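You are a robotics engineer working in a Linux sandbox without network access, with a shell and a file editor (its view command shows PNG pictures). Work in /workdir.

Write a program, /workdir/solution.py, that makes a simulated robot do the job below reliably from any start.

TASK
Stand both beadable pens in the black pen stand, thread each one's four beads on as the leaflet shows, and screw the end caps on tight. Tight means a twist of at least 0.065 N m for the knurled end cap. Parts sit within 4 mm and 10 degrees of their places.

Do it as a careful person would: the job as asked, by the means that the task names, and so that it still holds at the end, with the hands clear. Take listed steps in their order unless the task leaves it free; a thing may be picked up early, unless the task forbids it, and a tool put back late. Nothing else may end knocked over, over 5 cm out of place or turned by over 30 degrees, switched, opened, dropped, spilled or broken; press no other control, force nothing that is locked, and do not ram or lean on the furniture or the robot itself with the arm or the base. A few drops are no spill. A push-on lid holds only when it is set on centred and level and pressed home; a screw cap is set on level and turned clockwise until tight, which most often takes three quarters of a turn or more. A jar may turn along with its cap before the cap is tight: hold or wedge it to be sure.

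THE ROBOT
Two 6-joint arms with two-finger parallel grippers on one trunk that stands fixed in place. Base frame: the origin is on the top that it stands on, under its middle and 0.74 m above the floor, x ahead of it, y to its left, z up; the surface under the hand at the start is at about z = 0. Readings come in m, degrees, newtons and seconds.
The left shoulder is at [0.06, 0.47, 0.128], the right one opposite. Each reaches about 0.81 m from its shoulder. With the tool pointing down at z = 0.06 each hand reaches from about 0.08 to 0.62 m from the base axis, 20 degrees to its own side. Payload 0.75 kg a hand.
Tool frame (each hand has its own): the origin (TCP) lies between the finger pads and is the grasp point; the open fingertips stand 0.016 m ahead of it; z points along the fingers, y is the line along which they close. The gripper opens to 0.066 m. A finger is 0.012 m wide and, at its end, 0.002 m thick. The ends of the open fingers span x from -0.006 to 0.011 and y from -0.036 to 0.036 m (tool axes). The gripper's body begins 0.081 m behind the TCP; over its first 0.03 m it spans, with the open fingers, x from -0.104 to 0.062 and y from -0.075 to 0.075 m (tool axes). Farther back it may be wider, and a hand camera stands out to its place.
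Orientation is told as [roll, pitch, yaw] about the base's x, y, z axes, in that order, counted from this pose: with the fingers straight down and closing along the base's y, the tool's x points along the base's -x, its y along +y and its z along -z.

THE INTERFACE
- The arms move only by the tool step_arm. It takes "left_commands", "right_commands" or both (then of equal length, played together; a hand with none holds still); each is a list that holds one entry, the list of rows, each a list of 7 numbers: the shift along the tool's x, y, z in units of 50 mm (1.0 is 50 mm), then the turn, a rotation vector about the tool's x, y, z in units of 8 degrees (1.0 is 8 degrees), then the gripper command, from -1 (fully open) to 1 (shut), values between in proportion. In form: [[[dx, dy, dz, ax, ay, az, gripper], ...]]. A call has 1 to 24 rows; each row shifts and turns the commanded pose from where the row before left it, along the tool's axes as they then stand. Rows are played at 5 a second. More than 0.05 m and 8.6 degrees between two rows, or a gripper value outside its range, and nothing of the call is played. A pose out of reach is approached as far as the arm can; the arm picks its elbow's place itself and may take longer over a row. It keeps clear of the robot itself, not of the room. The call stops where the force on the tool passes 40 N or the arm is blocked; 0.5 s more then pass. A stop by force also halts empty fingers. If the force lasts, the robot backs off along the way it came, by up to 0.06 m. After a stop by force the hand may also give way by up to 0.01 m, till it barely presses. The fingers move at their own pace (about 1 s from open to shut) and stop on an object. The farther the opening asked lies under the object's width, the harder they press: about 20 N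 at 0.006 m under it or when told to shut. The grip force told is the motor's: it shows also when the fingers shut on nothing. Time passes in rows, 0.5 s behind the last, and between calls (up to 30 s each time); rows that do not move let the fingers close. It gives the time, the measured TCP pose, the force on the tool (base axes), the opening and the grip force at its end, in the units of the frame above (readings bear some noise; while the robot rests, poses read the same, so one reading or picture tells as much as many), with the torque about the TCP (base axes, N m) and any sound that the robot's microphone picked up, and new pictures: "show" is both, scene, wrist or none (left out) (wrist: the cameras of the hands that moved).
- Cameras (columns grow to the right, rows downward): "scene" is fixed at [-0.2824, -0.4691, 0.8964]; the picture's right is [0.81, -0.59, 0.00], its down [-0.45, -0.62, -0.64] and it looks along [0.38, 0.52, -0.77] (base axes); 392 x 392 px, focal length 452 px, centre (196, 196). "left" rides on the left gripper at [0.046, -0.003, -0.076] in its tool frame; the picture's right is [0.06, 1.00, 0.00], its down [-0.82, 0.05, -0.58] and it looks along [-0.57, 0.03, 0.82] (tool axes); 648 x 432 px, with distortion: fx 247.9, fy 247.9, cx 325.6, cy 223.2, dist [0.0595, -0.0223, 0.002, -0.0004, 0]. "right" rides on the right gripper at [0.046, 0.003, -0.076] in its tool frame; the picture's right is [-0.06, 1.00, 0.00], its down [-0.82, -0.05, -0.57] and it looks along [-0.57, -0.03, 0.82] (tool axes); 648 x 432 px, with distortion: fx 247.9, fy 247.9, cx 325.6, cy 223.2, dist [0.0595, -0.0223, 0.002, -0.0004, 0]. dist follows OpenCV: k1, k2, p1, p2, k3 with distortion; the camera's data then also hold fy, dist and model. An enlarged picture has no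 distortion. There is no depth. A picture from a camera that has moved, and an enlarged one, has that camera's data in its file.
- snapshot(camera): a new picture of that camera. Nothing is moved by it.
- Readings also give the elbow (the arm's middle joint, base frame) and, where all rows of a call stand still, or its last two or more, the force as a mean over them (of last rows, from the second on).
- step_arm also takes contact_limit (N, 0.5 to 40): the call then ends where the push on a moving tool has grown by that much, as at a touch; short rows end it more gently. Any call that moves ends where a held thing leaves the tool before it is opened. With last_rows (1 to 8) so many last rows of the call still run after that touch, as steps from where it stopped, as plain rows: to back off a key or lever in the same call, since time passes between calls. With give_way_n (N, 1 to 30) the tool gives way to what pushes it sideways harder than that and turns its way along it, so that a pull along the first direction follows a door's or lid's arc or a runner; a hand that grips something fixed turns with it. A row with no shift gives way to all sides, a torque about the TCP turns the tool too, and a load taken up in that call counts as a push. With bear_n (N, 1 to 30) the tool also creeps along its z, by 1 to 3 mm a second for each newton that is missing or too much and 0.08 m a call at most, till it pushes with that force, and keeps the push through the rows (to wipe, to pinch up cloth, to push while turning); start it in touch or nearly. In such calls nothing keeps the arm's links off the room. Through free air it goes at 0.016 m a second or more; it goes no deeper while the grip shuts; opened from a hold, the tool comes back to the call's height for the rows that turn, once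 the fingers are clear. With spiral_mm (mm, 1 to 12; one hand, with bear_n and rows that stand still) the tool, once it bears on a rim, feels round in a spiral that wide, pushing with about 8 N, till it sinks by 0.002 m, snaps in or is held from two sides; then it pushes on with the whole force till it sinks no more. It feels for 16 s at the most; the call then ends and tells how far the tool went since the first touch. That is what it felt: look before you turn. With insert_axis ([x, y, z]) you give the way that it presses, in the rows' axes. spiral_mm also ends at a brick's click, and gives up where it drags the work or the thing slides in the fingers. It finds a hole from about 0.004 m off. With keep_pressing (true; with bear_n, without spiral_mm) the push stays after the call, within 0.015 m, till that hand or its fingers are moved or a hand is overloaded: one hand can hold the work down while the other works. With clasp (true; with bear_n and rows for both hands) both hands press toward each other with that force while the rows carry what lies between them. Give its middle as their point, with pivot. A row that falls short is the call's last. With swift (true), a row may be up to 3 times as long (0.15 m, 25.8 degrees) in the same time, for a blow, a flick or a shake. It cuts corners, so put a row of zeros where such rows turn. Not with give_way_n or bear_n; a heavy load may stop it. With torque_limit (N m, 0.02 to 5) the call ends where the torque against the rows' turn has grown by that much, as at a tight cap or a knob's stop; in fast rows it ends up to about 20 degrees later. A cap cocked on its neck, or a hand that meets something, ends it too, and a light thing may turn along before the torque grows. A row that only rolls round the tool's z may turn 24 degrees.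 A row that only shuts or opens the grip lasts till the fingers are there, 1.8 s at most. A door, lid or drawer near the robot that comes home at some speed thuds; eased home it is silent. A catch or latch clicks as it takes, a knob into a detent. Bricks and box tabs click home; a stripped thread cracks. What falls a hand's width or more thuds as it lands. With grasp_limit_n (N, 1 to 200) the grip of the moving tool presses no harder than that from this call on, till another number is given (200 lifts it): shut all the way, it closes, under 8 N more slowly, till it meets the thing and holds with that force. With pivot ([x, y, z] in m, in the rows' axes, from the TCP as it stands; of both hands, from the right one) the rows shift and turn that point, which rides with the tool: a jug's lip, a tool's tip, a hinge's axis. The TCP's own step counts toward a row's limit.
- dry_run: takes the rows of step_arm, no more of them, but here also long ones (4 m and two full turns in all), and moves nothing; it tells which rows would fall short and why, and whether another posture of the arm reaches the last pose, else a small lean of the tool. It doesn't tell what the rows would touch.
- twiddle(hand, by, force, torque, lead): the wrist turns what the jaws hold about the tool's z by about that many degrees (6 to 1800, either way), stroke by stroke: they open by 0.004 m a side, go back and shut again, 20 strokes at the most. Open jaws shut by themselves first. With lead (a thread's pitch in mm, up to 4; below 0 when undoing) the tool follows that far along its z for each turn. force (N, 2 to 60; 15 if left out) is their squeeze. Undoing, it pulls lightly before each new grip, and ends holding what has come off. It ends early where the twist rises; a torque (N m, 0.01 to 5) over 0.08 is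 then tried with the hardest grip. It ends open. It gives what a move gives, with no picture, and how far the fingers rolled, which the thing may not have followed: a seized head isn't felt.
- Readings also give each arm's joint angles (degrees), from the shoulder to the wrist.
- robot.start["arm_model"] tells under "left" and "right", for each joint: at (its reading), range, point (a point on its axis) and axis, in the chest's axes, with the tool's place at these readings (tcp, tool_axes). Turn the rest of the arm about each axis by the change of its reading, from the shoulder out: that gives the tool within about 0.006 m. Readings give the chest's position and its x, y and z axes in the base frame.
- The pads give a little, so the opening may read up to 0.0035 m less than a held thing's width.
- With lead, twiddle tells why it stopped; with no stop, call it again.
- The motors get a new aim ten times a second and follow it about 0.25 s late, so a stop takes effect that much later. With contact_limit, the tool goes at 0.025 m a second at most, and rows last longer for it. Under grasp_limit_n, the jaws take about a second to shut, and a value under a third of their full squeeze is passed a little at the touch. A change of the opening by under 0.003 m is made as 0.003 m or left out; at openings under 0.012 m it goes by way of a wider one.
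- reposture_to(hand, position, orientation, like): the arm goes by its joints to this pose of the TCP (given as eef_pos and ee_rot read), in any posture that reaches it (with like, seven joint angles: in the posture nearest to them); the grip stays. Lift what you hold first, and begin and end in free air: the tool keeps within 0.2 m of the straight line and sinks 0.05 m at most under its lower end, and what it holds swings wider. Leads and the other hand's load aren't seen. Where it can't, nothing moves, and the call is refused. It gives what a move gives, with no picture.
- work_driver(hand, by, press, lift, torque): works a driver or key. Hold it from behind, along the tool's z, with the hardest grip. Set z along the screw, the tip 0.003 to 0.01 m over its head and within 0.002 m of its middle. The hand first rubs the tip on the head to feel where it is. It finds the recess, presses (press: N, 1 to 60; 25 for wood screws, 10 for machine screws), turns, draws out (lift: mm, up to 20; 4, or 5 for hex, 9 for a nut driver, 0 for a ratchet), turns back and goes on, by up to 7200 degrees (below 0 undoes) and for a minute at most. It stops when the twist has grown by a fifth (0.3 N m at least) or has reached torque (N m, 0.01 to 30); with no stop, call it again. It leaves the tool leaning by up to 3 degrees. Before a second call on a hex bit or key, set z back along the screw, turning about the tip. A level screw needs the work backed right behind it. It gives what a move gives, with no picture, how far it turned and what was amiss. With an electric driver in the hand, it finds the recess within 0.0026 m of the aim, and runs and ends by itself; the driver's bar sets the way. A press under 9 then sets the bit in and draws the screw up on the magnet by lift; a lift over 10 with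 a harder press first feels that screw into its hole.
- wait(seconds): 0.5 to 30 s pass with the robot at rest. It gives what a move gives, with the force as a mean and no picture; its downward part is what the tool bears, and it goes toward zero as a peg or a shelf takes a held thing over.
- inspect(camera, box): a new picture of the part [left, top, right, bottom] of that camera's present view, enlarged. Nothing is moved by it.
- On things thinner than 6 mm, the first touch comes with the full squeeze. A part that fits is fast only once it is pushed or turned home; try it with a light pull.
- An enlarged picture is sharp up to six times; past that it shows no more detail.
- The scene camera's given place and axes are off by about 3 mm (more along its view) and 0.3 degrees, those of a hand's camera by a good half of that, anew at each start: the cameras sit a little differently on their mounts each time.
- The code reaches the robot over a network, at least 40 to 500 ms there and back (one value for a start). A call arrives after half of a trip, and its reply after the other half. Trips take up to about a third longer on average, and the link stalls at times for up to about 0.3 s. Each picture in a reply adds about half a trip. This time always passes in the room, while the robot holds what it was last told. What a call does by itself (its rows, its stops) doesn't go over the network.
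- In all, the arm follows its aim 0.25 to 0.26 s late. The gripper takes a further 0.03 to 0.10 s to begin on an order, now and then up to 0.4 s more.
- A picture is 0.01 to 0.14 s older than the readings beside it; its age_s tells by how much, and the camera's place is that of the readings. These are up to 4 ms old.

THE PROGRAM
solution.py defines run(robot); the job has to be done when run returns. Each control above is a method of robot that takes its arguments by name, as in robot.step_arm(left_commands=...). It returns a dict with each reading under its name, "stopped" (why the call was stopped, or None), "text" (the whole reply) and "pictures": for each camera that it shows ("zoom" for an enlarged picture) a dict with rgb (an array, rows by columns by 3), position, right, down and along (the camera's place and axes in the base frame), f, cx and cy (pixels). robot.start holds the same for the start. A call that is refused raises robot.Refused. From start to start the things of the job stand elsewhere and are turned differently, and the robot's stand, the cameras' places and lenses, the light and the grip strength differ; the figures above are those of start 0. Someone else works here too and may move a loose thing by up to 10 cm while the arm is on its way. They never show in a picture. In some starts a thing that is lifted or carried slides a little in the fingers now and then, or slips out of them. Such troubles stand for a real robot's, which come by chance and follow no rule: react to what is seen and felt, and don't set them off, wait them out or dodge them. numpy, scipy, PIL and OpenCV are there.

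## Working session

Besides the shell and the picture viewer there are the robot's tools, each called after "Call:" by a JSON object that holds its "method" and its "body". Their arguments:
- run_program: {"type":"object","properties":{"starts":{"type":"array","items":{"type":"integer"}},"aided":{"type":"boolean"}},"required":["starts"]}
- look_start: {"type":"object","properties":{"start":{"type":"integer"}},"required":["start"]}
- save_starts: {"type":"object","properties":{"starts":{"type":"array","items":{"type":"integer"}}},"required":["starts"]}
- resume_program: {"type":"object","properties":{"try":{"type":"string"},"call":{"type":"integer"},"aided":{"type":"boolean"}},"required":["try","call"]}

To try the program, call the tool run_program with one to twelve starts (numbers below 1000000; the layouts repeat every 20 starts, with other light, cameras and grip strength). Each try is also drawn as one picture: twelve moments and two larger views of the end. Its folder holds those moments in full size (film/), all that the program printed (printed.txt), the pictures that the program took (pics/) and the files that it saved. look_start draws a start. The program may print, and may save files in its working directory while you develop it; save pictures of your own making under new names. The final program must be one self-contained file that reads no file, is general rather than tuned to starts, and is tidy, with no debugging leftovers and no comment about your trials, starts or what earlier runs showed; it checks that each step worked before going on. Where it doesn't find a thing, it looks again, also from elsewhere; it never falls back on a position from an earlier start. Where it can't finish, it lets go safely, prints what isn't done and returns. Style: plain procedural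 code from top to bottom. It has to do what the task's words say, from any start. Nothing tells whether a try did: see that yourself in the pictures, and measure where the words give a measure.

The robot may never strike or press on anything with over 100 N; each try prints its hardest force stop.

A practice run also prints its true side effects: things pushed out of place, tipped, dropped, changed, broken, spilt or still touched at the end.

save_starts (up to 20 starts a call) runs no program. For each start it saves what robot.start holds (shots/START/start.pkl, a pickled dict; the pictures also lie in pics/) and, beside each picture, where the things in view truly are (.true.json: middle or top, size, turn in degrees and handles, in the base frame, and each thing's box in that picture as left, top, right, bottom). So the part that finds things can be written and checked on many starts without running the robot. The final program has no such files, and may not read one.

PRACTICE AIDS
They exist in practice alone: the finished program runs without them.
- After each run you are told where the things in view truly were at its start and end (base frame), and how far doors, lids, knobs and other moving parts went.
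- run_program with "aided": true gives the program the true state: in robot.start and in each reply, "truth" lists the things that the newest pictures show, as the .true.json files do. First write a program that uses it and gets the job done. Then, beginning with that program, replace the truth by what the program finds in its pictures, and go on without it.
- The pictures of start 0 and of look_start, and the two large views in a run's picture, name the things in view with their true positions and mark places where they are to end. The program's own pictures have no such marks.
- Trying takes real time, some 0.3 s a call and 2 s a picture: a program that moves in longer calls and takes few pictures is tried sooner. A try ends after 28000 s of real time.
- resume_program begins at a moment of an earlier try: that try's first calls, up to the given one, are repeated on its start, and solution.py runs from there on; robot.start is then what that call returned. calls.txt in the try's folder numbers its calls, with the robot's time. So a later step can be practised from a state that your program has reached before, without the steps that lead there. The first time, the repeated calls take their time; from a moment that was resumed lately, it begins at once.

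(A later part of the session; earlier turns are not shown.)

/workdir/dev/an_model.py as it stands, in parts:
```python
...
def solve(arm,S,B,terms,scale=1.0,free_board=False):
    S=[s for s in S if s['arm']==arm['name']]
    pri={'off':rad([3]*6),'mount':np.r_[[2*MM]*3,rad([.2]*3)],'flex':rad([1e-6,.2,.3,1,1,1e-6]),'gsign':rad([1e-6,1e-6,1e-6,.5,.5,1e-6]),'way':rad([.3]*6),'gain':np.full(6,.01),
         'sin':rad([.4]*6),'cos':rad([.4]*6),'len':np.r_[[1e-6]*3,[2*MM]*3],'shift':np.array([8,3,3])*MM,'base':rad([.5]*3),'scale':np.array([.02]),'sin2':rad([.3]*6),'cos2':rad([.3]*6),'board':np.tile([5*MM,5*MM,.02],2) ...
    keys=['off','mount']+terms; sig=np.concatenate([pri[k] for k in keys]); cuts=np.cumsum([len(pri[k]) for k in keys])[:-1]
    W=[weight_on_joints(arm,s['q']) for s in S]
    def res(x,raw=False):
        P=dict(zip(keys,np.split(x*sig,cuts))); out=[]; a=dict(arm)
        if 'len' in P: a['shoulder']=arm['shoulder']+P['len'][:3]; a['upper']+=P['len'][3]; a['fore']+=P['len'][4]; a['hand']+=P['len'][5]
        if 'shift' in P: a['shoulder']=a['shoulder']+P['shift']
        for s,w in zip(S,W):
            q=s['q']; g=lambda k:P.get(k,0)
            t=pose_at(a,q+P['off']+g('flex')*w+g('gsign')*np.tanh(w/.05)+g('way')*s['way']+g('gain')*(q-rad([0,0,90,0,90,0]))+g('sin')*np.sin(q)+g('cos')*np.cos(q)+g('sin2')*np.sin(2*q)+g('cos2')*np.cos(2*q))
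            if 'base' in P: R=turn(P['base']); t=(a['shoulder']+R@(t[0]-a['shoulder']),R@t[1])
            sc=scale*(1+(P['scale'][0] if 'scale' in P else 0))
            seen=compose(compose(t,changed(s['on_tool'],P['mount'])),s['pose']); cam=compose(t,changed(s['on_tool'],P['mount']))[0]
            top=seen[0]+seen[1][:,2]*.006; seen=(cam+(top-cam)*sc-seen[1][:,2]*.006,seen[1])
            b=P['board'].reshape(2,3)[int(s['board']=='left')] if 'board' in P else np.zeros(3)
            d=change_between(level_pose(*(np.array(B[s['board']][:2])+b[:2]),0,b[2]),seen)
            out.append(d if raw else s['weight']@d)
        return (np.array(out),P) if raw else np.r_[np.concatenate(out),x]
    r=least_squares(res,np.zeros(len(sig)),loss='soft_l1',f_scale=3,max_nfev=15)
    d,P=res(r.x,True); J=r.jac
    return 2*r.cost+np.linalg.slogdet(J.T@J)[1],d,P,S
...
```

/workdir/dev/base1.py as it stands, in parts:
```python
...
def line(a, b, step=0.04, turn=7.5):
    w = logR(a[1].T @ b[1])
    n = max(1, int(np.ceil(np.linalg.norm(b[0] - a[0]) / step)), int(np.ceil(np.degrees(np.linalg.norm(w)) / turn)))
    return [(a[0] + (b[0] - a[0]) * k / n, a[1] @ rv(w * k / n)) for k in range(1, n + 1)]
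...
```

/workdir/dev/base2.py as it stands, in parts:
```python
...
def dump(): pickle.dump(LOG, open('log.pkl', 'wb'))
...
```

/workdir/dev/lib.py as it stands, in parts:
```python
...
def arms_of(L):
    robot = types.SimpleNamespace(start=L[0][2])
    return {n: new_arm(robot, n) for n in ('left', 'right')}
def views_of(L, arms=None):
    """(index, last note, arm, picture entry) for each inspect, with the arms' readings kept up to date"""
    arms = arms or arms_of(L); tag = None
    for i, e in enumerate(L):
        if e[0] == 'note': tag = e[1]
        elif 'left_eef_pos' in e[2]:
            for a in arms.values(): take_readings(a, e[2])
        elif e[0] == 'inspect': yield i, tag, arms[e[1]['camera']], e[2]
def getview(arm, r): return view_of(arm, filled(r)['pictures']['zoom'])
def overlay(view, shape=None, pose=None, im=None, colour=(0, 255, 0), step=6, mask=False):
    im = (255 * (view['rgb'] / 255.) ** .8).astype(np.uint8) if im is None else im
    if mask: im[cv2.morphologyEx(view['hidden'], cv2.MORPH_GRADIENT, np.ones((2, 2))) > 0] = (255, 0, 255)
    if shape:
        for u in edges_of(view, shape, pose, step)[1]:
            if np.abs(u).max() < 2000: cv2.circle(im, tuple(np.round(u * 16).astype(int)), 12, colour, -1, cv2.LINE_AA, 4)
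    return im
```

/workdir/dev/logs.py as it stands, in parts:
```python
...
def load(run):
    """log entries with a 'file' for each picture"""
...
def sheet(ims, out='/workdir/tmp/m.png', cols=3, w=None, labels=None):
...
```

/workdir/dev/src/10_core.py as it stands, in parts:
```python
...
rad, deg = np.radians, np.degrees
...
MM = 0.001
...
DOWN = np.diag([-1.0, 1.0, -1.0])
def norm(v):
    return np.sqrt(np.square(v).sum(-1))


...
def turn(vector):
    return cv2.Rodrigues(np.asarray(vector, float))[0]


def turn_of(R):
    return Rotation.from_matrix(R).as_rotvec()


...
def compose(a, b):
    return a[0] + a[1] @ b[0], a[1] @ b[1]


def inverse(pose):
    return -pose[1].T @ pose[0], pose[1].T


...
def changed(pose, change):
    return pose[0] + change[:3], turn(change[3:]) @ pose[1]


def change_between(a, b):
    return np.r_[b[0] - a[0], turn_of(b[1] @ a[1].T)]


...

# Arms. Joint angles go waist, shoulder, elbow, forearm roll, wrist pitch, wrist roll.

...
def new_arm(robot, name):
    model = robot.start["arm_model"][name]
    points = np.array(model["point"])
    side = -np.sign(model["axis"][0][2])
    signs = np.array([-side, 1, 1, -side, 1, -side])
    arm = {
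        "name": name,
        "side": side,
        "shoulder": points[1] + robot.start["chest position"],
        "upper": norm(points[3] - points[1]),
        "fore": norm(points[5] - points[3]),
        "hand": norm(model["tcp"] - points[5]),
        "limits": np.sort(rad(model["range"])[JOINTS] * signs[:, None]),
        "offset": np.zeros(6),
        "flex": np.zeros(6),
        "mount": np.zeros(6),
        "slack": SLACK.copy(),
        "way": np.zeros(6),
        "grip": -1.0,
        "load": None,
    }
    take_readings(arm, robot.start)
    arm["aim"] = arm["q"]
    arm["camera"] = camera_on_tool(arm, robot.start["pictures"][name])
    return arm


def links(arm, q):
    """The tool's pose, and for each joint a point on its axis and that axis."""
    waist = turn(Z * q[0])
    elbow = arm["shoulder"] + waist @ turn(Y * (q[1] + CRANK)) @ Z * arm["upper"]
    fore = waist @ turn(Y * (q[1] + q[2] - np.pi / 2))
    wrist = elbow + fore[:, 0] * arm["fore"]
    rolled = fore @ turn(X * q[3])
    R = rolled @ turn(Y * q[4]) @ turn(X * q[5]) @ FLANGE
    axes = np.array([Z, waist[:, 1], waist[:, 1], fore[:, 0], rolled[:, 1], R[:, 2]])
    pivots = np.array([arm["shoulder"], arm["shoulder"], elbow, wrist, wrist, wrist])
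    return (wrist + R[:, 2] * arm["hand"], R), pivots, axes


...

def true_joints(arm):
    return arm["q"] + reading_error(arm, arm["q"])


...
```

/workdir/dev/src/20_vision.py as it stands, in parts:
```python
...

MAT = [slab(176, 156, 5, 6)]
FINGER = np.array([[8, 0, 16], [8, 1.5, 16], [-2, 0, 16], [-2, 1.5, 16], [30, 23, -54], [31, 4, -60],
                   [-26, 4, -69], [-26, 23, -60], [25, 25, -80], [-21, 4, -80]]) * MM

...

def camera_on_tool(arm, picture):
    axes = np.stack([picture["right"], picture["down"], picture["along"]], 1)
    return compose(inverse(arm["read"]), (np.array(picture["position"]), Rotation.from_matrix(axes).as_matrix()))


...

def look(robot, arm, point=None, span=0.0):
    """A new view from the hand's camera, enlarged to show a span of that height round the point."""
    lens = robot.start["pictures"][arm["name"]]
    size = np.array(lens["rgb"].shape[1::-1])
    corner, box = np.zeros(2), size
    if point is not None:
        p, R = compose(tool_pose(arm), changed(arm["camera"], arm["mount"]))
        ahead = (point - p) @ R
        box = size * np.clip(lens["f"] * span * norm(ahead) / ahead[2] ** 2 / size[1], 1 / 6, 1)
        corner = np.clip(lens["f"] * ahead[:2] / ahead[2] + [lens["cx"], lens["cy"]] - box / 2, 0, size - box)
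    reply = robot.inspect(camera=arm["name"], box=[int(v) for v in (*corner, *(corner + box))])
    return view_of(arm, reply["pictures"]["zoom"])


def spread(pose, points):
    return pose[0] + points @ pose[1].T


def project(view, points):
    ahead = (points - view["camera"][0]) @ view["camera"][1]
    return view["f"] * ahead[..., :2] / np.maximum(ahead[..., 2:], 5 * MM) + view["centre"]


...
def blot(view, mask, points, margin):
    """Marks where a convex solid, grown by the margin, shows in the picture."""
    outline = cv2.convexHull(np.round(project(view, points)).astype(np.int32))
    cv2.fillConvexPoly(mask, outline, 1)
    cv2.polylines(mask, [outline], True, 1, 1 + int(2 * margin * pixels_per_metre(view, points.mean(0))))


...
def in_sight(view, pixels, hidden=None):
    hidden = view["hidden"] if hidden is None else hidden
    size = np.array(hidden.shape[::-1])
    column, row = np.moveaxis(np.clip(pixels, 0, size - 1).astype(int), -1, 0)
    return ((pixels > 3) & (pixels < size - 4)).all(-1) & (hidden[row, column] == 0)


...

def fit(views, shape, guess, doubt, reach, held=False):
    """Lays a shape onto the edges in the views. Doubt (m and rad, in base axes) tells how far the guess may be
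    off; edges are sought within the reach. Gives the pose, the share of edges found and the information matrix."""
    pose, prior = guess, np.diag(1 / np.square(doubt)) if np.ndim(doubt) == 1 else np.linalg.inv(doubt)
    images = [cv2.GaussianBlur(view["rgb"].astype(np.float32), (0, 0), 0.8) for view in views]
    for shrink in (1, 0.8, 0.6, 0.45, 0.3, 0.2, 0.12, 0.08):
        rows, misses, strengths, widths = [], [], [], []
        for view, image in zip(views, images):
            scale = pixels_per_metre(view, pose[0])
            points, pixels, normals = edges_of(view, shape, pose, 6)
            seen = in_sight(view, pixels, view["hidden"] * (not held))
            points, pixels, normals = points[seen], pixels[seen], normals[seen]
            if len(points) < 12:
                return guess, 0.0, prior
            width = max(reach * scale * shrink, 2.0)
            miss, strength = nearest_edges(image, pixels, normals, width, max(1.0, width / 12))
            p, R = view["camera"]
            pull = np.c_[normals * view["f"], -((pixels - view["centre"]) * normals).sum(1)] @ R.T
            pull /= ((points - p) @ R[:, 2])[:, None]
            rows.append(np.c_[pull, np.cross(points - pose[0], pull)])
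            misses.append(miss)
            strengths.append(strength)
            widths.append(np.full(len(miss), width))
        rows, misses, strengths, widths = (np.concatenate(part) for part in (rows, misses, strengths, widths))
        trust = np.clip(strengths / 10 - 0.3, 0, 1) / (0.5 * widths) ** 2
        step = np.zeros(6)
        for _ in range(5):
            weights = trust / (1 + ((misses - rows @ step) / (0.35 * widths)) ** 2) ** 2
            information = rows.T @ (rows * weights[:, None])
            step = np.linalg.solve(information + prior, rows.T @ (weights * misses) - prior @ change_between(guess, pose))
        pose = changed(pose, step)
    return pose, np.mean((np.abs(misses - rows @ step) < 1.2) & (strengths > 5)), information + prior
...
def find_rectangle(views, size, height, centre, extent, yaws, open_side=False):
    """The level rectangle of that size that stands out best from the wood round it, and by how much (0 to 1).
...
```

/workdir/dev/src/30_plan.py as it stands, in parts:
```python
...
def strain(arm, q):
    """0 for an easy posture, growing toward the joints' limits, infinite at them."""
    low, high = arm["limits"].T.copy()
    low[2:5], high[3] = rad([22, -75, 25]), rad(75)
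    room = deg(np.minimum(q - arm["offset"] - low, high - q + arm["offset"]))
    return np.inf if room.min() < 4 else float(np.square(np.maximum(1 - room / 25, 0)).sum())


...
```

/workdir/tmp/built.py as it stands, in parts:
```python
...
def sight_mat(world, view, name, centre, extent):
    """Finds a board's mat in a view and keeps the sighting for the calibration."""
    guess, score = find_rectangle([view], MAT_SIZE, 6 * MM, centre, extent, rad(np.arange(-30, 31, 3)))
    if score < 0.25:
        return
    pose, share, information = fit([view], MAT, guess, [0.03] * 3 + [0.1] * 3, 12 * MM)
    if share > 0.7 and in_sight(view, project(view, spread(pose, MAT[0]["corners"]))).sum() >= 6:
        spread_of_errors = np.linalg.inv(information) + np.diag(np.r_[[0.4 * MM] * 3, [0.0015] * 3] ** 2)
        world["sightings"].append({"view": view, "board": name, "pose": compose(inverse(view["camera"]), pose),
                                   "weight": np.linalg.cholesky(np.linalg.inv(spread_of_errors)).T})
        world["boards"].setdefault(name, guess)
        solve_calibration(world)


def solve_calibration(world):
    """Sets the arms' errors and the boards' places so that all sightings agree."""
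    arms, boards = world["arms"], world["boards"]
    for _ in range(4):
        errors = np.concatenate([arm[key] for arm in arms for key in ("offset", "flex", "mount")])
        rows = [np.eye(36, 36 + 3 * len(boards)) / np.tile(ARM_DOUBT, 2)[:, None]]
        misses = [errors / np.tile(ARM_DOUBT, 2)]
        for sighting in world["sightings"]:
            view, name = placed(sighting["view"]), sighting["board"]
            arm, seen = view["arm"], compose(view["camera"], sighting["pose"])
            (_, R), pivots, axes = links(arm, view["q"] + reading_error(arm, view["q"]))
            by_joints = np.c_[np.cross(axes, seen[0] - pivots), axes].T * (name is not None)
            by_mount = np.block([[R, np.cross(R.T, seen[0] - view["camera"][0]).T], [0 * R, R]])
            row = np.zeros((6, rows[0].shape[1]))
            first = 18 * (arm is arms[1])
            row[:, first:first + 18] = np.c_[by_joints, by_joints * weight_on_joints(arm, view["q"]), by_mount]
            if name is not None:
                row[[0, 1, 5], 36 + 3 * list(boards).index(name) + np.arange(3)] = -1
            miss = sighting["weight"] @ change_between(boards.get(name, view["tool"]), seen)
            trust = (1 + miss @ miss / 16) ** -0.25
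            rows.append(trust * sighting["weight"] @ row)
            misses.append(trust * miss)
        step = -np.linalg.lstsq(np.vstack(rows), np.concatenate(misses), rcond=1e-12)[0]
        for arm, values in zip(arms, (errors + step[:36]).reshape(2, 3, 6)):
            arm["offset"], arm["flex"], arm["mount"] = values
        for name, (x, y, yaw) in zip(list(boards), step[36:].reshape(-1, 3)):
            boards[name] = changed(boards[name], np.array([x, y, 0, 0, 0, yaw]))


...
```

```bash
cd /workdir/dev; sed -i "s/'base':rad(\[.5\]\*3)/'base':rad([1,1,1e-6])/; s/'shift':np.array(\[8,3,3\])/'shift':np.array([8,5,5])/" an_model.py; python an_model.py "[['flex','shift','base','scale']]" off,shift,base,scale,flex,mount | cut -c1-200;  python an_model.py "[['shift','base'],['flex','shift','base'],['flex','shift','base','len'],['flex','shift','base','sin','cos'],['flex','shift','base','board']]"
```

```text
['flex', 'shift', 'base', 'scale'] 2032 [162. 247. 164. 223. 198. 210. 205. 212. 201. 210.] rms [0.5  0.78 0.76] [0.34 0.26 0.12]
off 
 [[-0.35 -0.61 -0.19  1.39  1.46  5.44]
 [ 0.57 -0.68  0.29 -1.9   3.3   0.27]
 [-0.34 -0.44 -0.63  1.34  0.06  1.71]
 [ 0.17  0.12  0.72 -0.15  1.19  2.66]
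 [-1.16 -0.02  0.04  3.55 -2.15  4.08]
 [-0.31  0.05  0.62  0.73 -2.93  0.44]
 [ 0.42 -0.31  0.18 -1.2  -1.56 -1.89]
 [ 1.07 -0.09  1.13 -3.55 -0.89 -0.62]
 [-0.47 -0.21  0.87  0.84  2.19  2.88]
 [ 0.71  0.28  0.7  -2.24 -0.   -0.92]]
shift 
 [[  4.96  -1.25   0.82]
 [  9.77   2.45   1.49]
 [ -2.2   -2.11  -0.15]
 [  4.28   0.94   3.21]
 [ -4.81  -1.32   1.87]
 [-10.96  -0.28   3.38]
 [ -7.56   0.95   1.62]
 [ -0.19   4.74   4.62]
 [  8.19  -1.33   3.14]
 [ -0.24   2.41  -0.03]]
base 
 [[ 0.16  0.65  0.  ]
 [-1.05  0.4  -0.  ]
 [ 0.08 -0.24 -0.  ]
 [-0.5  -0.11 -0.  ]
 [ 0.15 -0.3   0.  ]
 [-0.22 -0.09  0.  ]
 [ 0.34  0.15  0.  ]
 [-0.45 -0.56  0.  ]
 [ 0.38  0.12 -0.  ]
 [-0.34 -0.57 -0.  ]]
scale 
 [[-0.94]
 [-3.26]
 [-6.33]
 [ 7.49]
 [ 1.12]
 [-4.1 ]
 [-4.91]
 [-1.1 ]
 [-4.26]
 [-1.63]]
flex 
 [[-0.    0.01  0.01  0.04  0.08  0.  ]
 [ 0.   -0.03 -0.13 -0.32 -0.04 -0.  ]
 [ 0.    0.04  0.2   0.11 -0.04 -0.  ]
 [ 0.   -0.03 -0.24 -0.18  0.21  0.  ]
 [ 0.    0.03  0.1   0.32  0.04 -0.  ]
 [ 0.    0.01 -0.17  0.09 -0.11 -0.  ]
 [ 0.    0.02 -0.08 -0.3  -0.03  0.  ]
 [ 0.    0.03 -0.12  0.16  0.2  -0.  ]
 [ 0.   -0.01 -0.31  0.2   0.19  0.  ]
 [-0.    0.   -0.18 -0.32  0.02 -0.  ]]
mount 
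 [[ 0.06 -0.07  0.06 -0.06 -0.05  0.03]
 [ 0.05  0.02  0.05  0.04  0.17 -0.01]
 [-0.02 -0.    0.01  0.1  -0.07  0.01]
 [ 0.02  0.15 -0.09  0.08 -0.09 -0.  ]
 [-0.08 -0.01  0.06  0.13  0.29  0.02]
 [-0.13  0.07 -0.02  0.09  0.35 -0.01]
 [ 0.12 -0.03 -0.02 -0.03  0.2   0.  ]
 [-0.13 -0.05  0.05  0.18  0.16  0.01]
 [-0.1  -0.03  0.02  0.16  0.22  0.02]
 [-0.06 -0.08 -0.12  0.05 -0.08  0.01]]
['shift', 'base'] 1938 [145. 236. 164. 219. 184. 202. 195. 200. 197. 199.] rms [0.57 0.89 0.77] [0.33 0.26 0.12]
['flex', 'shift', 'base'] 2018 [158. 245. 165. 228. 194. 208. 205. 208. 200. 207.] rms [0.54 0.82 0.8 ] [0.34 0.26 0.12]
['flex', 'shift', 'base', 'len'] 2005 [163. 245. 170. 212. 196. 201. 209. 193. 205. 212.] rms [0.53 0.75 0.75] [0.32 0.25 0.11]
['flex', 'shift', 'base', 'sin', 'cos'] 2127 [178. 255. 173. 231. 206. 215. 219. 216. 214. 221.] rms [0.45 0.63 0.71] [0.32 0.24 0.12]
['flex', 'shift', 'base', 'board'] 2067 [171. 257. 176. 191. 207. 213. 211. 206. 213. 221.] rms [0.51 0.71 0.77] [0.31 0.26 0.11]
```

```bash
cd /workdir/dev
python - <<'E'
from lib import *
ims=[]
for run in ('019_start104','019_start112'):
    L=load(run)
    for i,tag,arm,r in views_of(L):
        if tag[0]=='tips':
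            v=getview(arm,r); ims.append(overlay(v,mask=True))
sheet(ims,cols=2)
E
```

```text
(no output)
```

View /workdir/tmp/m.png

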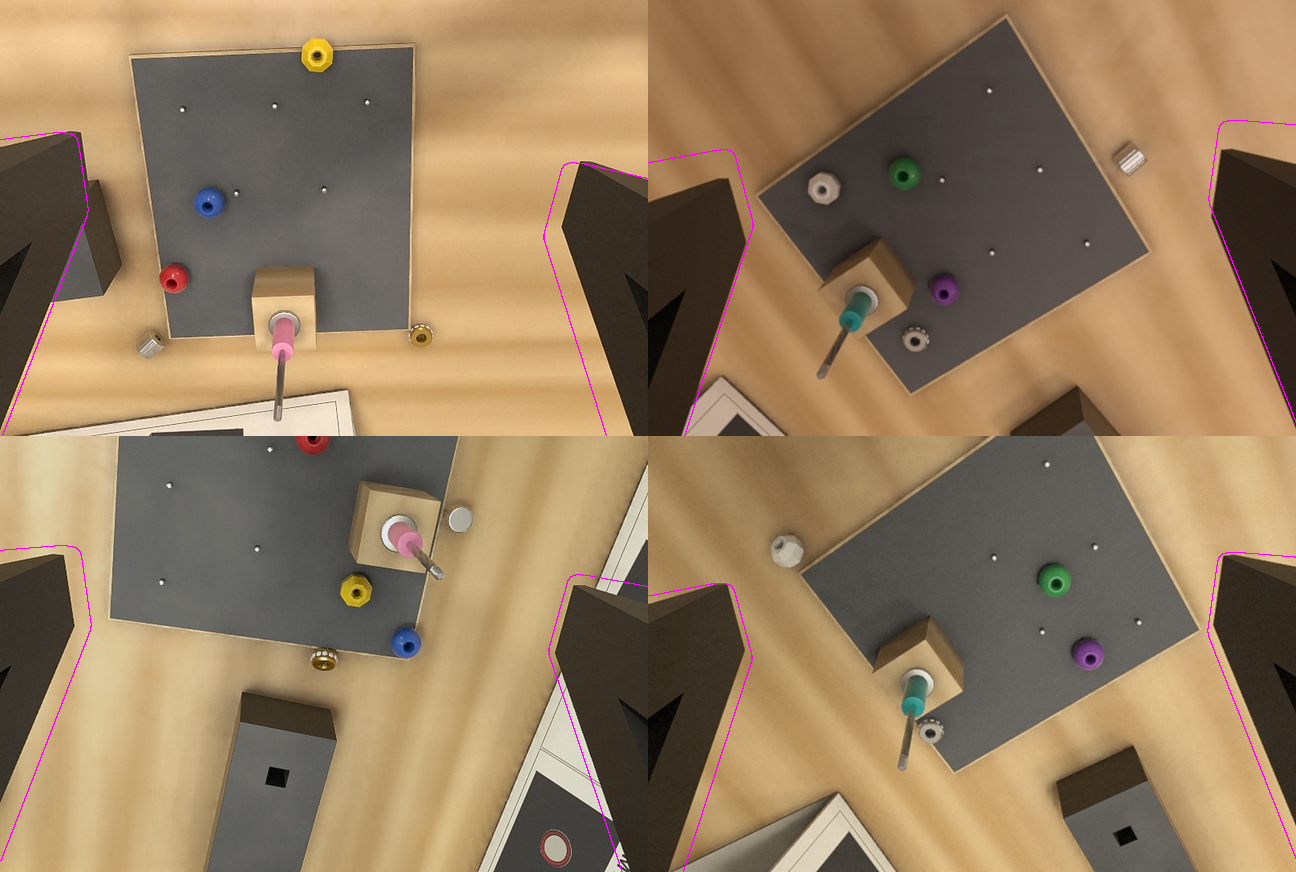

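```bash
cd /workdir/dev; cp -r src src_v1; python - <<'E'
s=open('src/10_core.py').read()
a=s.index('# Arms. Joint angles'); 
s=s[:a]+'''# Arms. Joint angles are the read ones: waist, shoulder, elbow, forearm roll, wrist pitch, wrist roll.

JOINTS = [0, 1, 3, 4, 5, 6]
FLANGE = np.array([[0.0, 0, 1], [0, 1, 0], [-1, 0, 0]])
CRANK = np.arctan(0.2)
SLACK = rad([0.25, 0.52, 0.52, 0.15, 0.12, 0.3])
FULL_OPENING = 66 * MM


def new_arm(robot, name):
    """An arm as it is drawn; the calibration later moves its base and sets its offsets."""
    model = robot.start["arm_model"][name]
    points = np.array(model["point"])
    side = -np.sign(model["axis"][0][2])
    signs = np.array([-side, 1, 1, -side, 1, -side])
    drawn = {"base": (points[1] + robot.start["chest position"], np.eye(3)), "offset": np.zeros(6),
             "lengths": norm(np.diff([*points[1::2], model["tcp"]], axis=0))}
    arm = {**drawn, "drawn": drawn, "name": name, "side": side, "way": np.zeros(6), "grip": -1.0, "load": None,
           "limits": np.sort(rad(model["range"])[JOINTS] * signs[:, None])}
    take_readings(arm, robot.start)
    arm["aim"] = arm["q"]
    arm["camera"] = drawn["camera"] = compose(inverse(pose_at(drawn, arm["q"])), camera_of(robot.start["pictures"][name]))
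    return arm


def links(arm, q):
    """The tool's pose, and for each joint a point on its axis and that axis."""
    (shoulder, base), (upper, lower, hand), q = arm["base"], arm["lengths"], q + arm["offset"]
    waist = base @ turn(Z * q[0])
    elbow = shoulder + waist @ turn(Y * (q[1] + CRANK)) @ Z * upper
    fore = waist @ turn(Y * (q[1] + q[2] - np.pi / 2))
    wrist = elbow + fore[:, 0] * lower
    rolled = fore @ turn(X * q[3])
    R = rolled @ turn(Y * q[4]) @ turn(X * q[5]) @ FLANGE
    axes = np.array([base[:, 2], waist[:, 1], waist[:, 1], fore[:, 0], rolled[:, 1], R[:, 2]])
    pivots = np.array([shoulder, shoulder, elbow, wrist, wrist, wrist])
    return (wrist + R[:, 2] * hand, R), pivots, axes


def pose_at(arm, q):
    return links(arm, q)[0]


def tool_pose(arm):
    return pose_at(arm, arm["q"])


def joints_for(arm, pose):
    """Joint angles for a pose of the tool; out of reach the elbow comes out straight."""
    p, R = compose(inverse(arm["base"]), pose)
    a, b, hand = arm["lengths"]
    reach = p - R[:, 2] * hand
    d = norm(reach)
    inner = np.arccos(np.clip([(a * a + d * d - b * b) / (2 * a * d), (a * a + b * b - d * d) / (2 * a * b)], -1, 1))
    waist = np.arctan2(reach[1], reach[0])
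    shoulder = np.arctan2(norm(reach[:2]), reach[2]) - inner[0] - CRANK
    elbow = np.pi - inner[1] + CRANK
    M = (turn(Z * waist) @ turn(Y * (shoulder + elbow - np.pi / 2))).T @ R @ FLANGE.T
    wrist = np.arctan2(M[1, 0], -M[2, 0]), np.arccos(np.clip(M[0, 0], -1, 1)), np.arctan2(M[0, 1], M[0, 2])
    return np.array([waist, shoulder, elbow, *wrist]) - arm["offset"]


def take_readings(arm, reply):
    name = arm["name"]
    R = Rotation.from_euler("xyz", reply[name + "_ee_rot"], degrees=True).as_matrix() @ DOWN
    arm["q"] = joints_for(arm["drawn"], (np.array(reply[name + "_eef_pos"]), R))
    arm["width"] = reply[name + "_grip_width"]


def fix_aim(robot, arm):
    """Rows count from the commanded pose, which no reading tells; this makes it the pose that was read at the start."""
    name = arm["name"]
    take_readings(arm, robot.reposture_to(hand=name, position=robot.start[name + "_eef_pos"],
                                          orientation=robot.start[name + "_ee_rot"],
                                          like=robot.start[name + "_joint angles"]))


def play(robot, arm, aims, **options):
    """Sends the aims as rows; gives why they were stopped, or None."""
    poses = [pose_at(arm["drawn"], q) for q in [arm["aim"], *aims]]
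    moves = [compose(inverse(a), b) for a, b in zip(poses, poses[1:])]
    rows = [[*map(float, p / 0.05), *map(float, deg(turn_of(R)) / 8), arm["grip"]] for p, R in moves]
    arm["aim"] = aims[-1]
    for first in range(0, len(rows), 24):
        reply = robot.step_arm(**{arm["name"] + "_commands": [rows[first:first + 24]]}, **options)
        take_readings(arm, reply)
        if reply["stopped"] or "out of reach" in reply["text"]:
            arm["aim"], arm["way"] = arm["q"], np.zeros(6)
            return reply["stopped"] or "out of reach"
    return None


def steps_between(arm, a, b, stride):
    """Even steps from joint angles a to b, each short enough for one row."""
    count = 1
    while True:
        path = np.linspace(a, b, count + 1)
        poses = [pose_at(arm, q) for q in path]
        changes = np.array([change_between(u, v) for u, v in zip(poses, poses[1:])])
        excess = max(norm(changes[:, :3]).max() / stride, norm(changes[:, 3:]).max() / rad(8))
        if excess <= 1:
            return list(path[1:])
        count = max(count + 1, int(count * excess))


def drive(robot, arm, stations, stride=0.035, **options):
    """Moves through joint angles. Each joint's aim leads it by the slack that its friction takes."""
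    last = arm["q"]
    sag = arm["aim"] - arm["q"] - SLACK * arm["way"]
    aims = [arm["aim"]]
    for q in stations:
        arm["way"] = np.where(np.abs(q - last) > rad(0.02), np.sign(q - last), arm["way"])
        aims += steps_between(arm, aims[-1], q + sag + SLACK * arm["way"], stride)
        last = q
    return play(robot, arm, aims[1:], **options)


def line_between(arm, start, goal):
    change = change_between(start, goal)
    count = int(norm(change[:3]) / 0.025) + 1
    return [joints_for(arm, changed(start, change * (k + 1) / count)) for k in range(count)]


def slide(robot, arm, goal, stride=0.02, **options):
    """Moves the tool to a pose along a straight line."""
    return drive(robot, arm, line_between(arm, tool_pose(arm), goal), stride, **options)


def trim(robot, arm, point, target, within=0.6 * MM, tries=6):
    """Brings a point of the tool onto a target, by the joints with the finest step; gives what is left."""
    used = [1, 3, 4]
    for attempt in range(tries + 1):
        q = arm["q"].copy()
        (p, R), pivots, axes = links(arm, q)
        error = target - (p + R @ point)
        if attempt == tries or (norm(error[:2]) < within and abs(error[2]) < 2 * within):
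            return error
        sweeps = np.cross(axes[used], p + R @ point - pivots[used])
        turns = np.linalg.solve(sweeps.T, error)
        turns *= np.abs(turns) * norm(sweeps) > within * np.array([1.4, 0.6, 0.6])
        q[used] += 0.8 * np.clip(turns, -rad(2), rad(2))
        drive(robot, arm, [q])


def set_opening(robot, arm, opening, **options):
    arm["grip"] = float(1 - 2 * opening / FULL_OPENING)
    return play(robot, arm, [arm["aim"]], **options)
'''
open('src/10_core.py','w').write(s)
s=open('src/20_vision.py').read()
a=s.index('def camera_on_tool'); b=s.index('def look(')
s=s[:a]+'''def camera_of(picture):
    axes = np.stack([picture["right"], picture["down"], picture["along"]], 1)
    return np.array(picture["position"]), Rotation.from_matrix(axes).as_matrix()


def placed(view):
    """Sets the view's camera by its arm's present calibration, and marks what the fingers hide."""
    view["tool"] = pose_at(view["arm"], view["q"])
    view["camera"] = compose(view["tool"], view["arm"]["camera"])
    view["hidden"] = np.zeros(view["rgb"].shape[:2], np.uint8)
    for finger in both_sides(FINGER, view["width"]):
        blot(view, view["hidden"], spread(view["tool"], finger), 0.6 * MM)
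    return view


def view_of(arm, picture):
    drawn = arm["drawn"]
    q = joints_for(drawn, compose(camera_of(picture), inverse(drawn["camera"])))
    return placed({"arm": arm, "q": q, "width": arm["width"], "rgb": picture["rgb"], "f": picture["f"],
                   "centre": np.array([picture["cx"], picture["cy"]]) - 0.5})


'''+s[b:]
s=s.replace('compose(tool_pose(arm), changed(arm["camera"], arm["mount"]))','compose(tool_pose(arm), arm["camera"])')
s=s.replace('''

MAT = [slab''','''

def both_sides(finger, opening):
    return [(finger + Y * opening / 2) * [1, side, 1] for side in (-1, 1)]


MAT = [slab''')
open('src/20_vision.py','w').write(s)
s=open('src/30_plan.py').read()
s=s.replace('true_joints(arm)','arm["q"]').replace('arm["shoulder"]','arm["base"][0]').replace('arm["hand"]','arm["lengths"][2]').replace('q - arm["offset"] - low, high - q + arm["offset"]','q - low, high - q')
open('src/30_plan.py','w').write(s)
E
cat > an_fing.py <<'E'
from lib import *
from scipy.optimize import least_squares
# silhouette points of the fingers near the tips, from the tips zooms and any other view showing them
def tool_view(v): return dict(v,camera=v['arm']['drawn']['camera'],tool=(np.zeros(3),np.eye(3)))
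def tipshape(F,w,cut=-14*MM):
    out=[]
    for f in both_sides(F,w):
        pairs=[(0,5),(1,4),(2,6),(3,7)]
        c=[f[a] for a,b in pairs]+[f[a]+(f[b]-f[a])*(cut-f[a,2])/(f[b,2]-f[a,2]) for a,b in pairs]
        out.append({'corners':np.array(c),'rims':[]})
    return out
if __name__=='__main__':
    ims=[]
    for run in ['019_start%d'%k for k in (104,107,112,115,116)]:
        L=load(run)
        for i,tag,arm,r in views_of(L):
            if tag[0]=='tips':
                v=tool_view(getview(arm,r)); sh=tipshape(FINGER,v['width'])
                pose,share,info=fit([v],sh,v['tool'],[3*MM]*3+[.002]*3,6*MM,held=True)
                print(run,arm['name'],v['width'],pose[0]*1000,deg(turn_of(pose[1])),round(share,2))
                im=overlay(v,sh,pose); ims.append(np.hstack([im[80:,:140],im[80:,-140:]]))
    sheet(ims,cols=5,w=260)
E
python an_fing.py
```

```text
019_start104 left 0.066 [0.54 0.58 0.06] [ 0.   -0.06  0.  ] 0.58
019_start104 right 0.066 [-1.9   0.27  0.04] [ 0.   -0.05  0.  ] 0.6
019_start107 left 0.066 [-1.59  0.24  1.33] [ 0.02 -0.05 -0.01] 0.6
019_start107 right 0.066 [ 0.97 -2.03  0.6 ] [-0.01 -0.05  0.02] 0.63
019_start112 left 0.0659 [ 2.56 -1.09 -0.84] [-0.02 -0.04  0.05] 0.66
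019_start112 right 0.0659 [1.51 0.46 1.58] [-0.01 -0.06  0.02] 0.59
019_start115 left 0.0659 [-2.98 -0.75  0.82] [ 0.   -0.05 -0.01] 0.58
019_start115 right 0.0659 [2.49 1.95 1.52] [ 0.01 -0.05 -0.02] 0.65
019_start116 left 0.0659 [1.33 0.6  0.65] [-0.01 -0.06 -0.01] 0.65
019_start116 right 0.0659 [0.85 2.05 1.88] [-0.02 -0.06  0.04] 0.69
```

View /workdir/tmp/m.png

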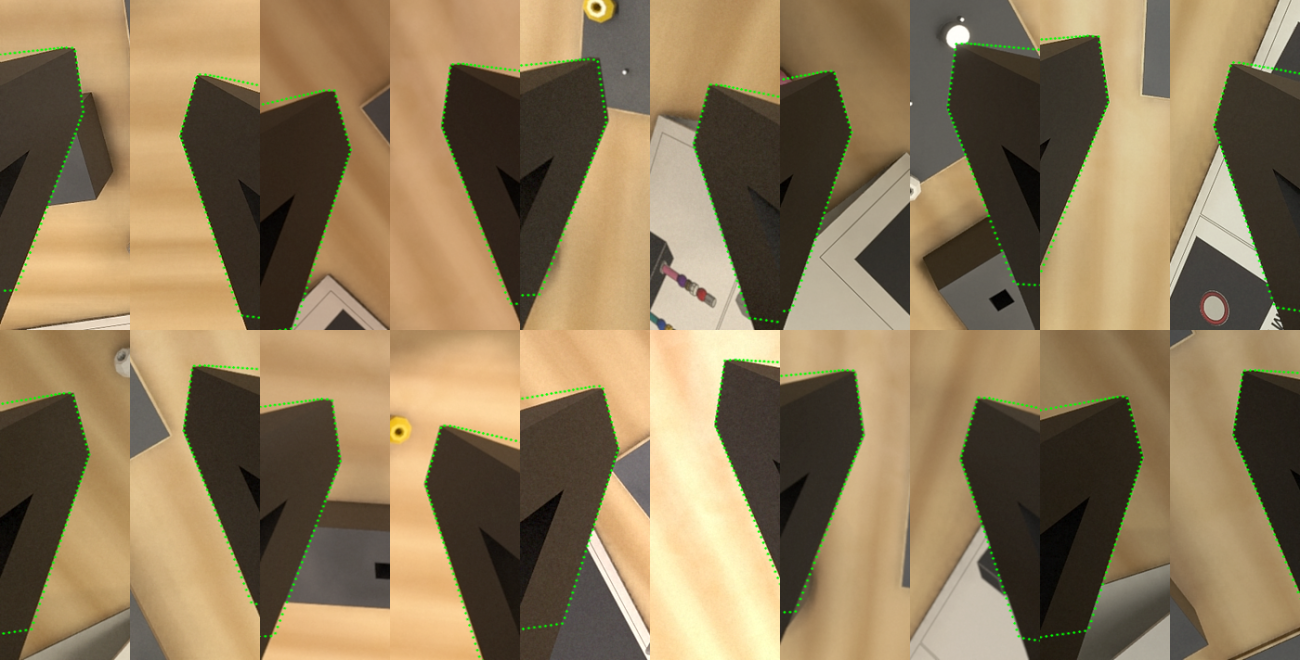

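```bash
cd /workdir/dev; ls ../shots | tr '\n' ' '; cat > an_fing2.py <<'E'
from an_fing import *
V=[]
for run in ['019_start%d'%k for k in (104,107,112,115,116)]:
    for i,tag,arm,r in views_of(load(run)):
        if tag[0]=='tips': V.append(tool_view(getview(arm,r)))
def tip(ox,oy,ty=1.5,ix=-10.5,iy=1.4):
    return np.array([[8,0,16],[8,ty,16],[-2,0,16],[-2,ty,16],[ox-1,iy,-14],[ox,oy,-14],[ix,iy,-14],[ix,oy,-14]])*MM
def sh(T,w): return [{'corners':f,'rims':[]} for f in both_sides(T,w)]
for ox in (14,15.5,17):
  for oy in (5.5,7,8.5):
    o=[fit([v],sh(tip(ox,oy),v['width']),v['tool'],[3*MM]*3+[.002]*3,6*MM,held=True) for v in V]
    P=np.array([x[0][0] for x in o])*1000
    print(ox,oy,np.mean([x[1] for x in o]).round(3),P.mean(0),P.std(0))
E
python an_fing2.py
```

```text
0 1 10 11 12 13 14 15 16 17 18 19 2 3 4 5 6 7 8 9 14 5.5 0.656 [0.56 0.24 0.99] [1.76 1.2  0.88]
14 7 0.676 [0.56 0.24 1.  ] [1.76 1.2  0.88]
14 8.5 0.703 [0.55 0.24 0.99] [1.76 1.2  0.88]
15.5 5.5 0.733 [0.5  0.24 0.95] [1.76 1.2  0.87]
15.5 7 0.771 [0.43 0.24 0.89] [1.77 1.2  0.86]
15.5 8.5 0.768 [0.37 0.24 0.82] [1.78 1.21 0.85]
17 5.5 0.667 [0.33 0.23 0.69] [1.8  1.2  0.78]
17 7 0.628 [0.33 0.23 0.66] [1.81 1.2  0.79]
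17 8.5 0.605 [0.35 0.23 0.68] [1.81 1.19 0.79]
```

```bash
cd /workdir/dev; cat > an_fing3.py <<'E'
from an_fing import *
def tip(ox=15.5,oy=7.7,ty=1.5,ix=-10.5,iy=1.4):
    return np.array([[8,0,16],[8,ty,16],[-2,0,16],[-2,ty,16],[ox,iy,-14],[ox,oy,-14],[ix,iy,-14],[ix,oy,-14]])*MM
def sh(T,w): return [{'corners':f,'rims':[]} for f in both_sides(T,w)]
P=[]
for k in range(20):
    S=pickle.load(open(f'/workdir/shots/{k}/start.pkl','rb')); robot=types.SimpleNamespace(start=S)
    for n in ('left','right'):
        arm=new_arm(robot,n); p=S['pictures'][n]
        K=np.array([[p['f'],0,p['cx']-.5],[0,p.get('fy',p['f']),p['cy']-.5],[0,0,1]]); K2=np.array([[560,0,323.5],[0,560,215.5+70],[0,0,1]])
        m=cv2.initUndistortRectifyMap(K,np.array(p['dist']),None,K2,(648,432),cv2.CV_32FC1)
        v=tool_view(view_of(arm,dict(p,rgb=cv2.remap(p['rgb'],*m,cv2.INTER_CUBIC),f=560,cx=324,cy=286)))
        pose,share,_=fit([v],sh(tip(),v['width']),v['tool'],[3*MM]*3+[.002]*3,6*MM,held=True); P.append(np.r_[pose[0]*1000,share])
P=np.array(P); print(P[:,3]); k=P[:,3]>.55
print(k.sum(),P[k].mean(0),P[k].std(0),np.abs(P[k]).max(0))
print(arm['camera'][0]*1000, P[0::2][k[0::2]].mean(0),P[1::2][k[1::2]].mean(0))
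E
python an_fing3.py
```

```text
[0.53 0.6  0.52 0.53 0.29 0.59 0.56 0.61 0.66 0.44 0.68 0.52 0.6  0.64 0.57 0.6  0.42 0.57 0.49 0.61 0.64 0.45 0.45 0.64 0.53 0.56 0.36 0.61 0.42 0.5  0.58 0.56 0.57 0.64 0.58 0.52 0.65 0.62 0.63
 0.47]
24 [ 0.85 -0.09  0.09  0.61] [1.67 1.38 1.87 0.03] [4.42 2.96 3.98 0.68]
[ 47.01   3.17 -75.59] [ 0.94 -0.02 -0.27  0.61] [ 0.78 -0.15  0.39  0.6 ]
```

```bash
cd /workdir/dev; cat > src/40_calibrate.py <<'E'


# Calibration. The fingertips tell how each camera sits on its hand, and the boards' mats how far each arm's
# readings are off.

MAT_SIZE = 0.176, 0.156
ARM_DOUBT = np.r_[rad([0.8, 0.5, 0.8, 2.5, 2.5, 3]), np.array([7, 3, 3]) * MM, rad([0.5, 0.5, 0.001])]


def sight_fingers(arm, views):
    """Sets the camera's place on the hand so that the fingertips show where they are; tells whether they did."""
    hand = np.zeros(3), np.eye(3)
    shape = [{"corners": tip, "rims": []} for tip in both_sides(FINGERTIP, arm["width"])]
    views = [{**view, "camera": arm["drawn"]["camera"], "hidden": 0 * view["hidden"]} for view in views]
    pose, share, _ = fit(views, shape, hand, [3 * MM] * 3 + [0.002] * 3, 6 * MM)
    if share > 0.45:
        arm["camera"] = compose(inverse(pose), arm["drawn"]["camera"])
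    return share > 0.45


def sight_mat(world, view, name, centre, extent):
    """Finds a board's mat in a view and keeps the sighting for the calibration."""
    guess, score = find_rectangle([view], MAT_SIZE, 6 * MM, centre, extent, rad(np.arange(-30, 31, 3)))
    if score < 0.25:
        return
    pose, share, information = fit([view], MAT, guess, [0.03] * 3 + [0.1] * 3, 12 * MM)
    if share > 0.7 and in_sight(view, project(view, spread(pose, MAT[0]["corners"]))).sum() >= 6:
        errors = np.linalg.inv(information) + np.diag(np.r_[[0.6 * MM] * 3, [0.003] * 3] ** 2)
        world["sightings"].append({"view": view, "board": name, "pose": compose(inverse(view["camera"]), pose),
                                   "weight": np.linalg.cholesky(np.linalg.inv(errors)).T})
        world["boards"].setdefault(name, guess)
        solve_calibration(world)


def solve_calibration(world):
    """Sets the arms' errors and the boards' places so that all sightings agree."""
    arms, boards, doubt = world["arms"], world["boards"], np.tile(ARM_DOUBT, 2)
    for _ in range(4):
        errors = np.concatenate([np.r_[arm["offset"], change_between(arm["drawn"]["base"], arm["base"])] for arm in arms])
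        rows, misses = [np.eye(24, 24 + 3 * len(boards)) / doubt[:, None]], [errors / doubt]
        for sighting in world["sightings"]:
            arm, name = sighting["view"]["arm"], sighting["board"]
            tool, pivots, axes = links(arm, sighting["view"]["q"])
            seen = compose(compose(tool, arm["camera"]), sighting["pose"])
            turns, levers = np.vstack([axes, np.eye(3)]), seen[0] - np.vstack([pivots, [pivots[0]] * 3])
            row = np.zeros((6, rows[0].shape[1]))
            first = 12 * (arm is arms[1])
            row[:, first:first + 12] = np.insert(np.c_[np.cross(turns, levers), turns], 6, np.eye(3, 6), 0).T
            row[[0, 1, 5], 24 + 3 * list(boards).index(name) + np.arange(3)] = -1
            miss = sighting["weight"] @ change_between(boards[name], seen)
            trust = (1 + miss @ miss / 16) ** -0.25
            rows.append(trust * sighting["weight"] @ row)
            misses.append(trust * miss)
        step = -np.linalg.lstsq(np.vstack(rows), np.concatenate(misses), rcond=1e-12)[0]
        for arm, values in zip(arms, (errors + step[:24]).reshape(2, 12)):
            arm["offset"], arm["base"] = values[:6], changed(arm["drawn"]["base"], values[6:])
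        for name, (x, y, yaw) in zip(list(boards), step[24:].reshape(-1, 3)):
            boards[name] = changed(boards[name], np.array([x, y, 0, 0, 0, yaw]))
E
python - <<'E'
s=open('src/20_vision.py').read()
s=s.replace('''FINGER = np.array(''','''FINGERTIP = np.array([[x, y, 16] for x in (8, -2) for y in (0, 1.5)] +
                     [[x, y, -14] for x in (15.5, -10.5) for y in (1.4, 7.7)]) * MM
FINGER = np.array(''')
s=s.replace('def fit(views, shape, guess, doubt, reach, held=False):','def fit(views, shape, guess, doubt, reach):')
s=s.replace('seen = in_sight(view, pixels, view["hidden"] * (not held))','seen = in_sight(view, pixels)')
s=s.replace('''            if len(points) < 12:
                return guess, 0.0, prior
''','''            if len(points) < 8:
                continue
''')
s=s.replace('''        rows, misses, strengths, widths = (np.concatenate''','''        if not rows:
            return guess, 0.0, prior
        rows, misses, strengths, widths = (np.concatenate''')
open('src/20_vision.py','w').write(s)
E
cat > an_cal.py <<'E'
from lib import *
import time
RUNS=['019_start%d'%k for k in (104,107,112,115,116)]
def calibrate_log(L, ims=None, most=99):
    arms=arms_of(L); world={"arms":list(arms.values()),"boards":{},"sightings":[]}
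    known=[e[1][1] for e in L if e[0]=='note' and e[1][0]=='known'][0]
    B={'left':known['bead boardTrue']['centre'],'right':known['bead boardFalse']['centre']}
    for i,tag,arm,r in views_of(L,arms):
        if tag[0]=='tips': sight_fingers(arm,[getview(arm,r)])
        if tag[0] in('first','cal'):
            v=getview(arm,r); n=len(world['sightings'])
            name=arm['name'] if tag[0]=='first' else min(B,key=lambda k:norm(project(v,np.array(B[k]))-[324,216]))
            c=world['boards'][name][0] if name in world['boards'] else np.array([0.2,-0.04+0.19*arm['side'],0])
            sight_mat(world,v,name,c,(0.12,0.12) if name in world['boards'] else (0.36,0.24))
    return world,arms,known,B
def calibrated(run):
    f='/workdir/tmp/cal_%s.pkl'%run; L=load(run)
    if not os.path.exists(f):
        world,arms,known,B=calibrate_log(L); world['sightings']=[]; pickle.dump((world,arms,known,B),open(f,'wb'))
    return (L,*pickle.load(open(f,'rb')))
if __name__=='__main__':
  for run in RUNS:
    L=load(run); world,arms,known,B=calibrate_log(L)
    d=np.array([change_between(world['boards'][s['board']],compose(placed(s['view'])['camera'],s['pose'])) for s in world['sightings']])
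    print(run,len(d),'rms',d[:,:3].std(0)*1000,deg(d[:,3:].std(0)),[((b[0]-B[n])[:2]*1000,deg(turn_of(b[1]))[2].round(2)) for n,b in world['boards'].items()])
    for a in arms.values(): c=change_between(a['drawn']['base'],a['base']); print('  ',deg(a['offset']),c[:3]*1000,deg(c[3:]))
E
python an_cal.py
```

```text
019_start104 26 rms [0.77 0.79 0.91] [0.35 0.24 0.1 ] [(array([-6.87, -1.6 ]), np.float64(-0.21)), (array([-8.12, -1.91]), np.float64(-0.21))]
   [-0.6  -0.43 -0.2   1.42  1.39  5.5 ] [-1.31 -1.5  -0.28] [ 0.11  0.55 -0.  ]
   [ 0.35 -0.83 -0.05 -1.89  3.31  0.19] [1.31 1.5  1.07] [-0.83  0.47  0.  ]
019_start107 25 rms [0.84 1.14 0.72] [0.31 0.24 0.07] [(array([-1.67, -1.27]), np.float64(-0.04)), (array([-2.38,  0.34]), np.float64(-0.07))]
   [-0.59  0.   -0.05  1.32  0.04  1.61] [-2.21 -2.22 -0.09] [-0.09 -0.29 -0.  ]
   [ 0.12 -0.05 -0.01 -0.12  1.31  2.66] [2.21 2.22 1.34] [-0.3  -0.18  0.  ]
019_start112 26 rms [1.47 1.57 0.98] [0.5  0.23 0.2 ] [(array([6.89, 2.12]), np.float64(0.3)), (array([10.24,  0.8 ]), np.float64(0.58))]
   [-0.6   0.08 -0.    3.68 -2.04  4.59] [-1.84  0.07  0.53] [ 0.49  0.03 -0.  ]
   [ 0.16 -0.08 -0.06  0.7  -2.86  0.25] [ 1.84 -0.07  2.73] [-0.44  0.17  0.  ]
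019_start115 26 rms [1.06 1.04 1.1 ] [0.27 0.19 0.14] [(array([ 5.59, -5.32]), np.float64(-0.92)), (array([ 2.26, -5.43]), np.float64(-0.77))]
   [-0.12 -0.11 -0.19 -1.22 -1.47 -1.51] [ 1.13 -2.09  2.1 ] [ 0.3   0.16 -0.  ]
   [ 0.38 -0.13  0.17 -3.54 -0.52 -0.62] [-1.13  2.09  0.96] [-0.83 -0.34  0.  ]
019_start116 24 rms [0.66 1.36 0.79] [0.38 0.36 0.14] [(array([-3.63, -0.09]), np.float64(-0.06)), (array([-2.35, -1.2 ]), np.float64(0.16))]
   [-0.25 -0.27 -0.38  0.98  2.23  3.25] [ 2.51 -1.34  2.95] [ 0.4   0.48 -0.  ]
   [ 0.8   0.43  0.13 -2.3  -0.05 -0.96] [-2.51  1.34  1.71] [-0.25 -0.44  0.  ]
```

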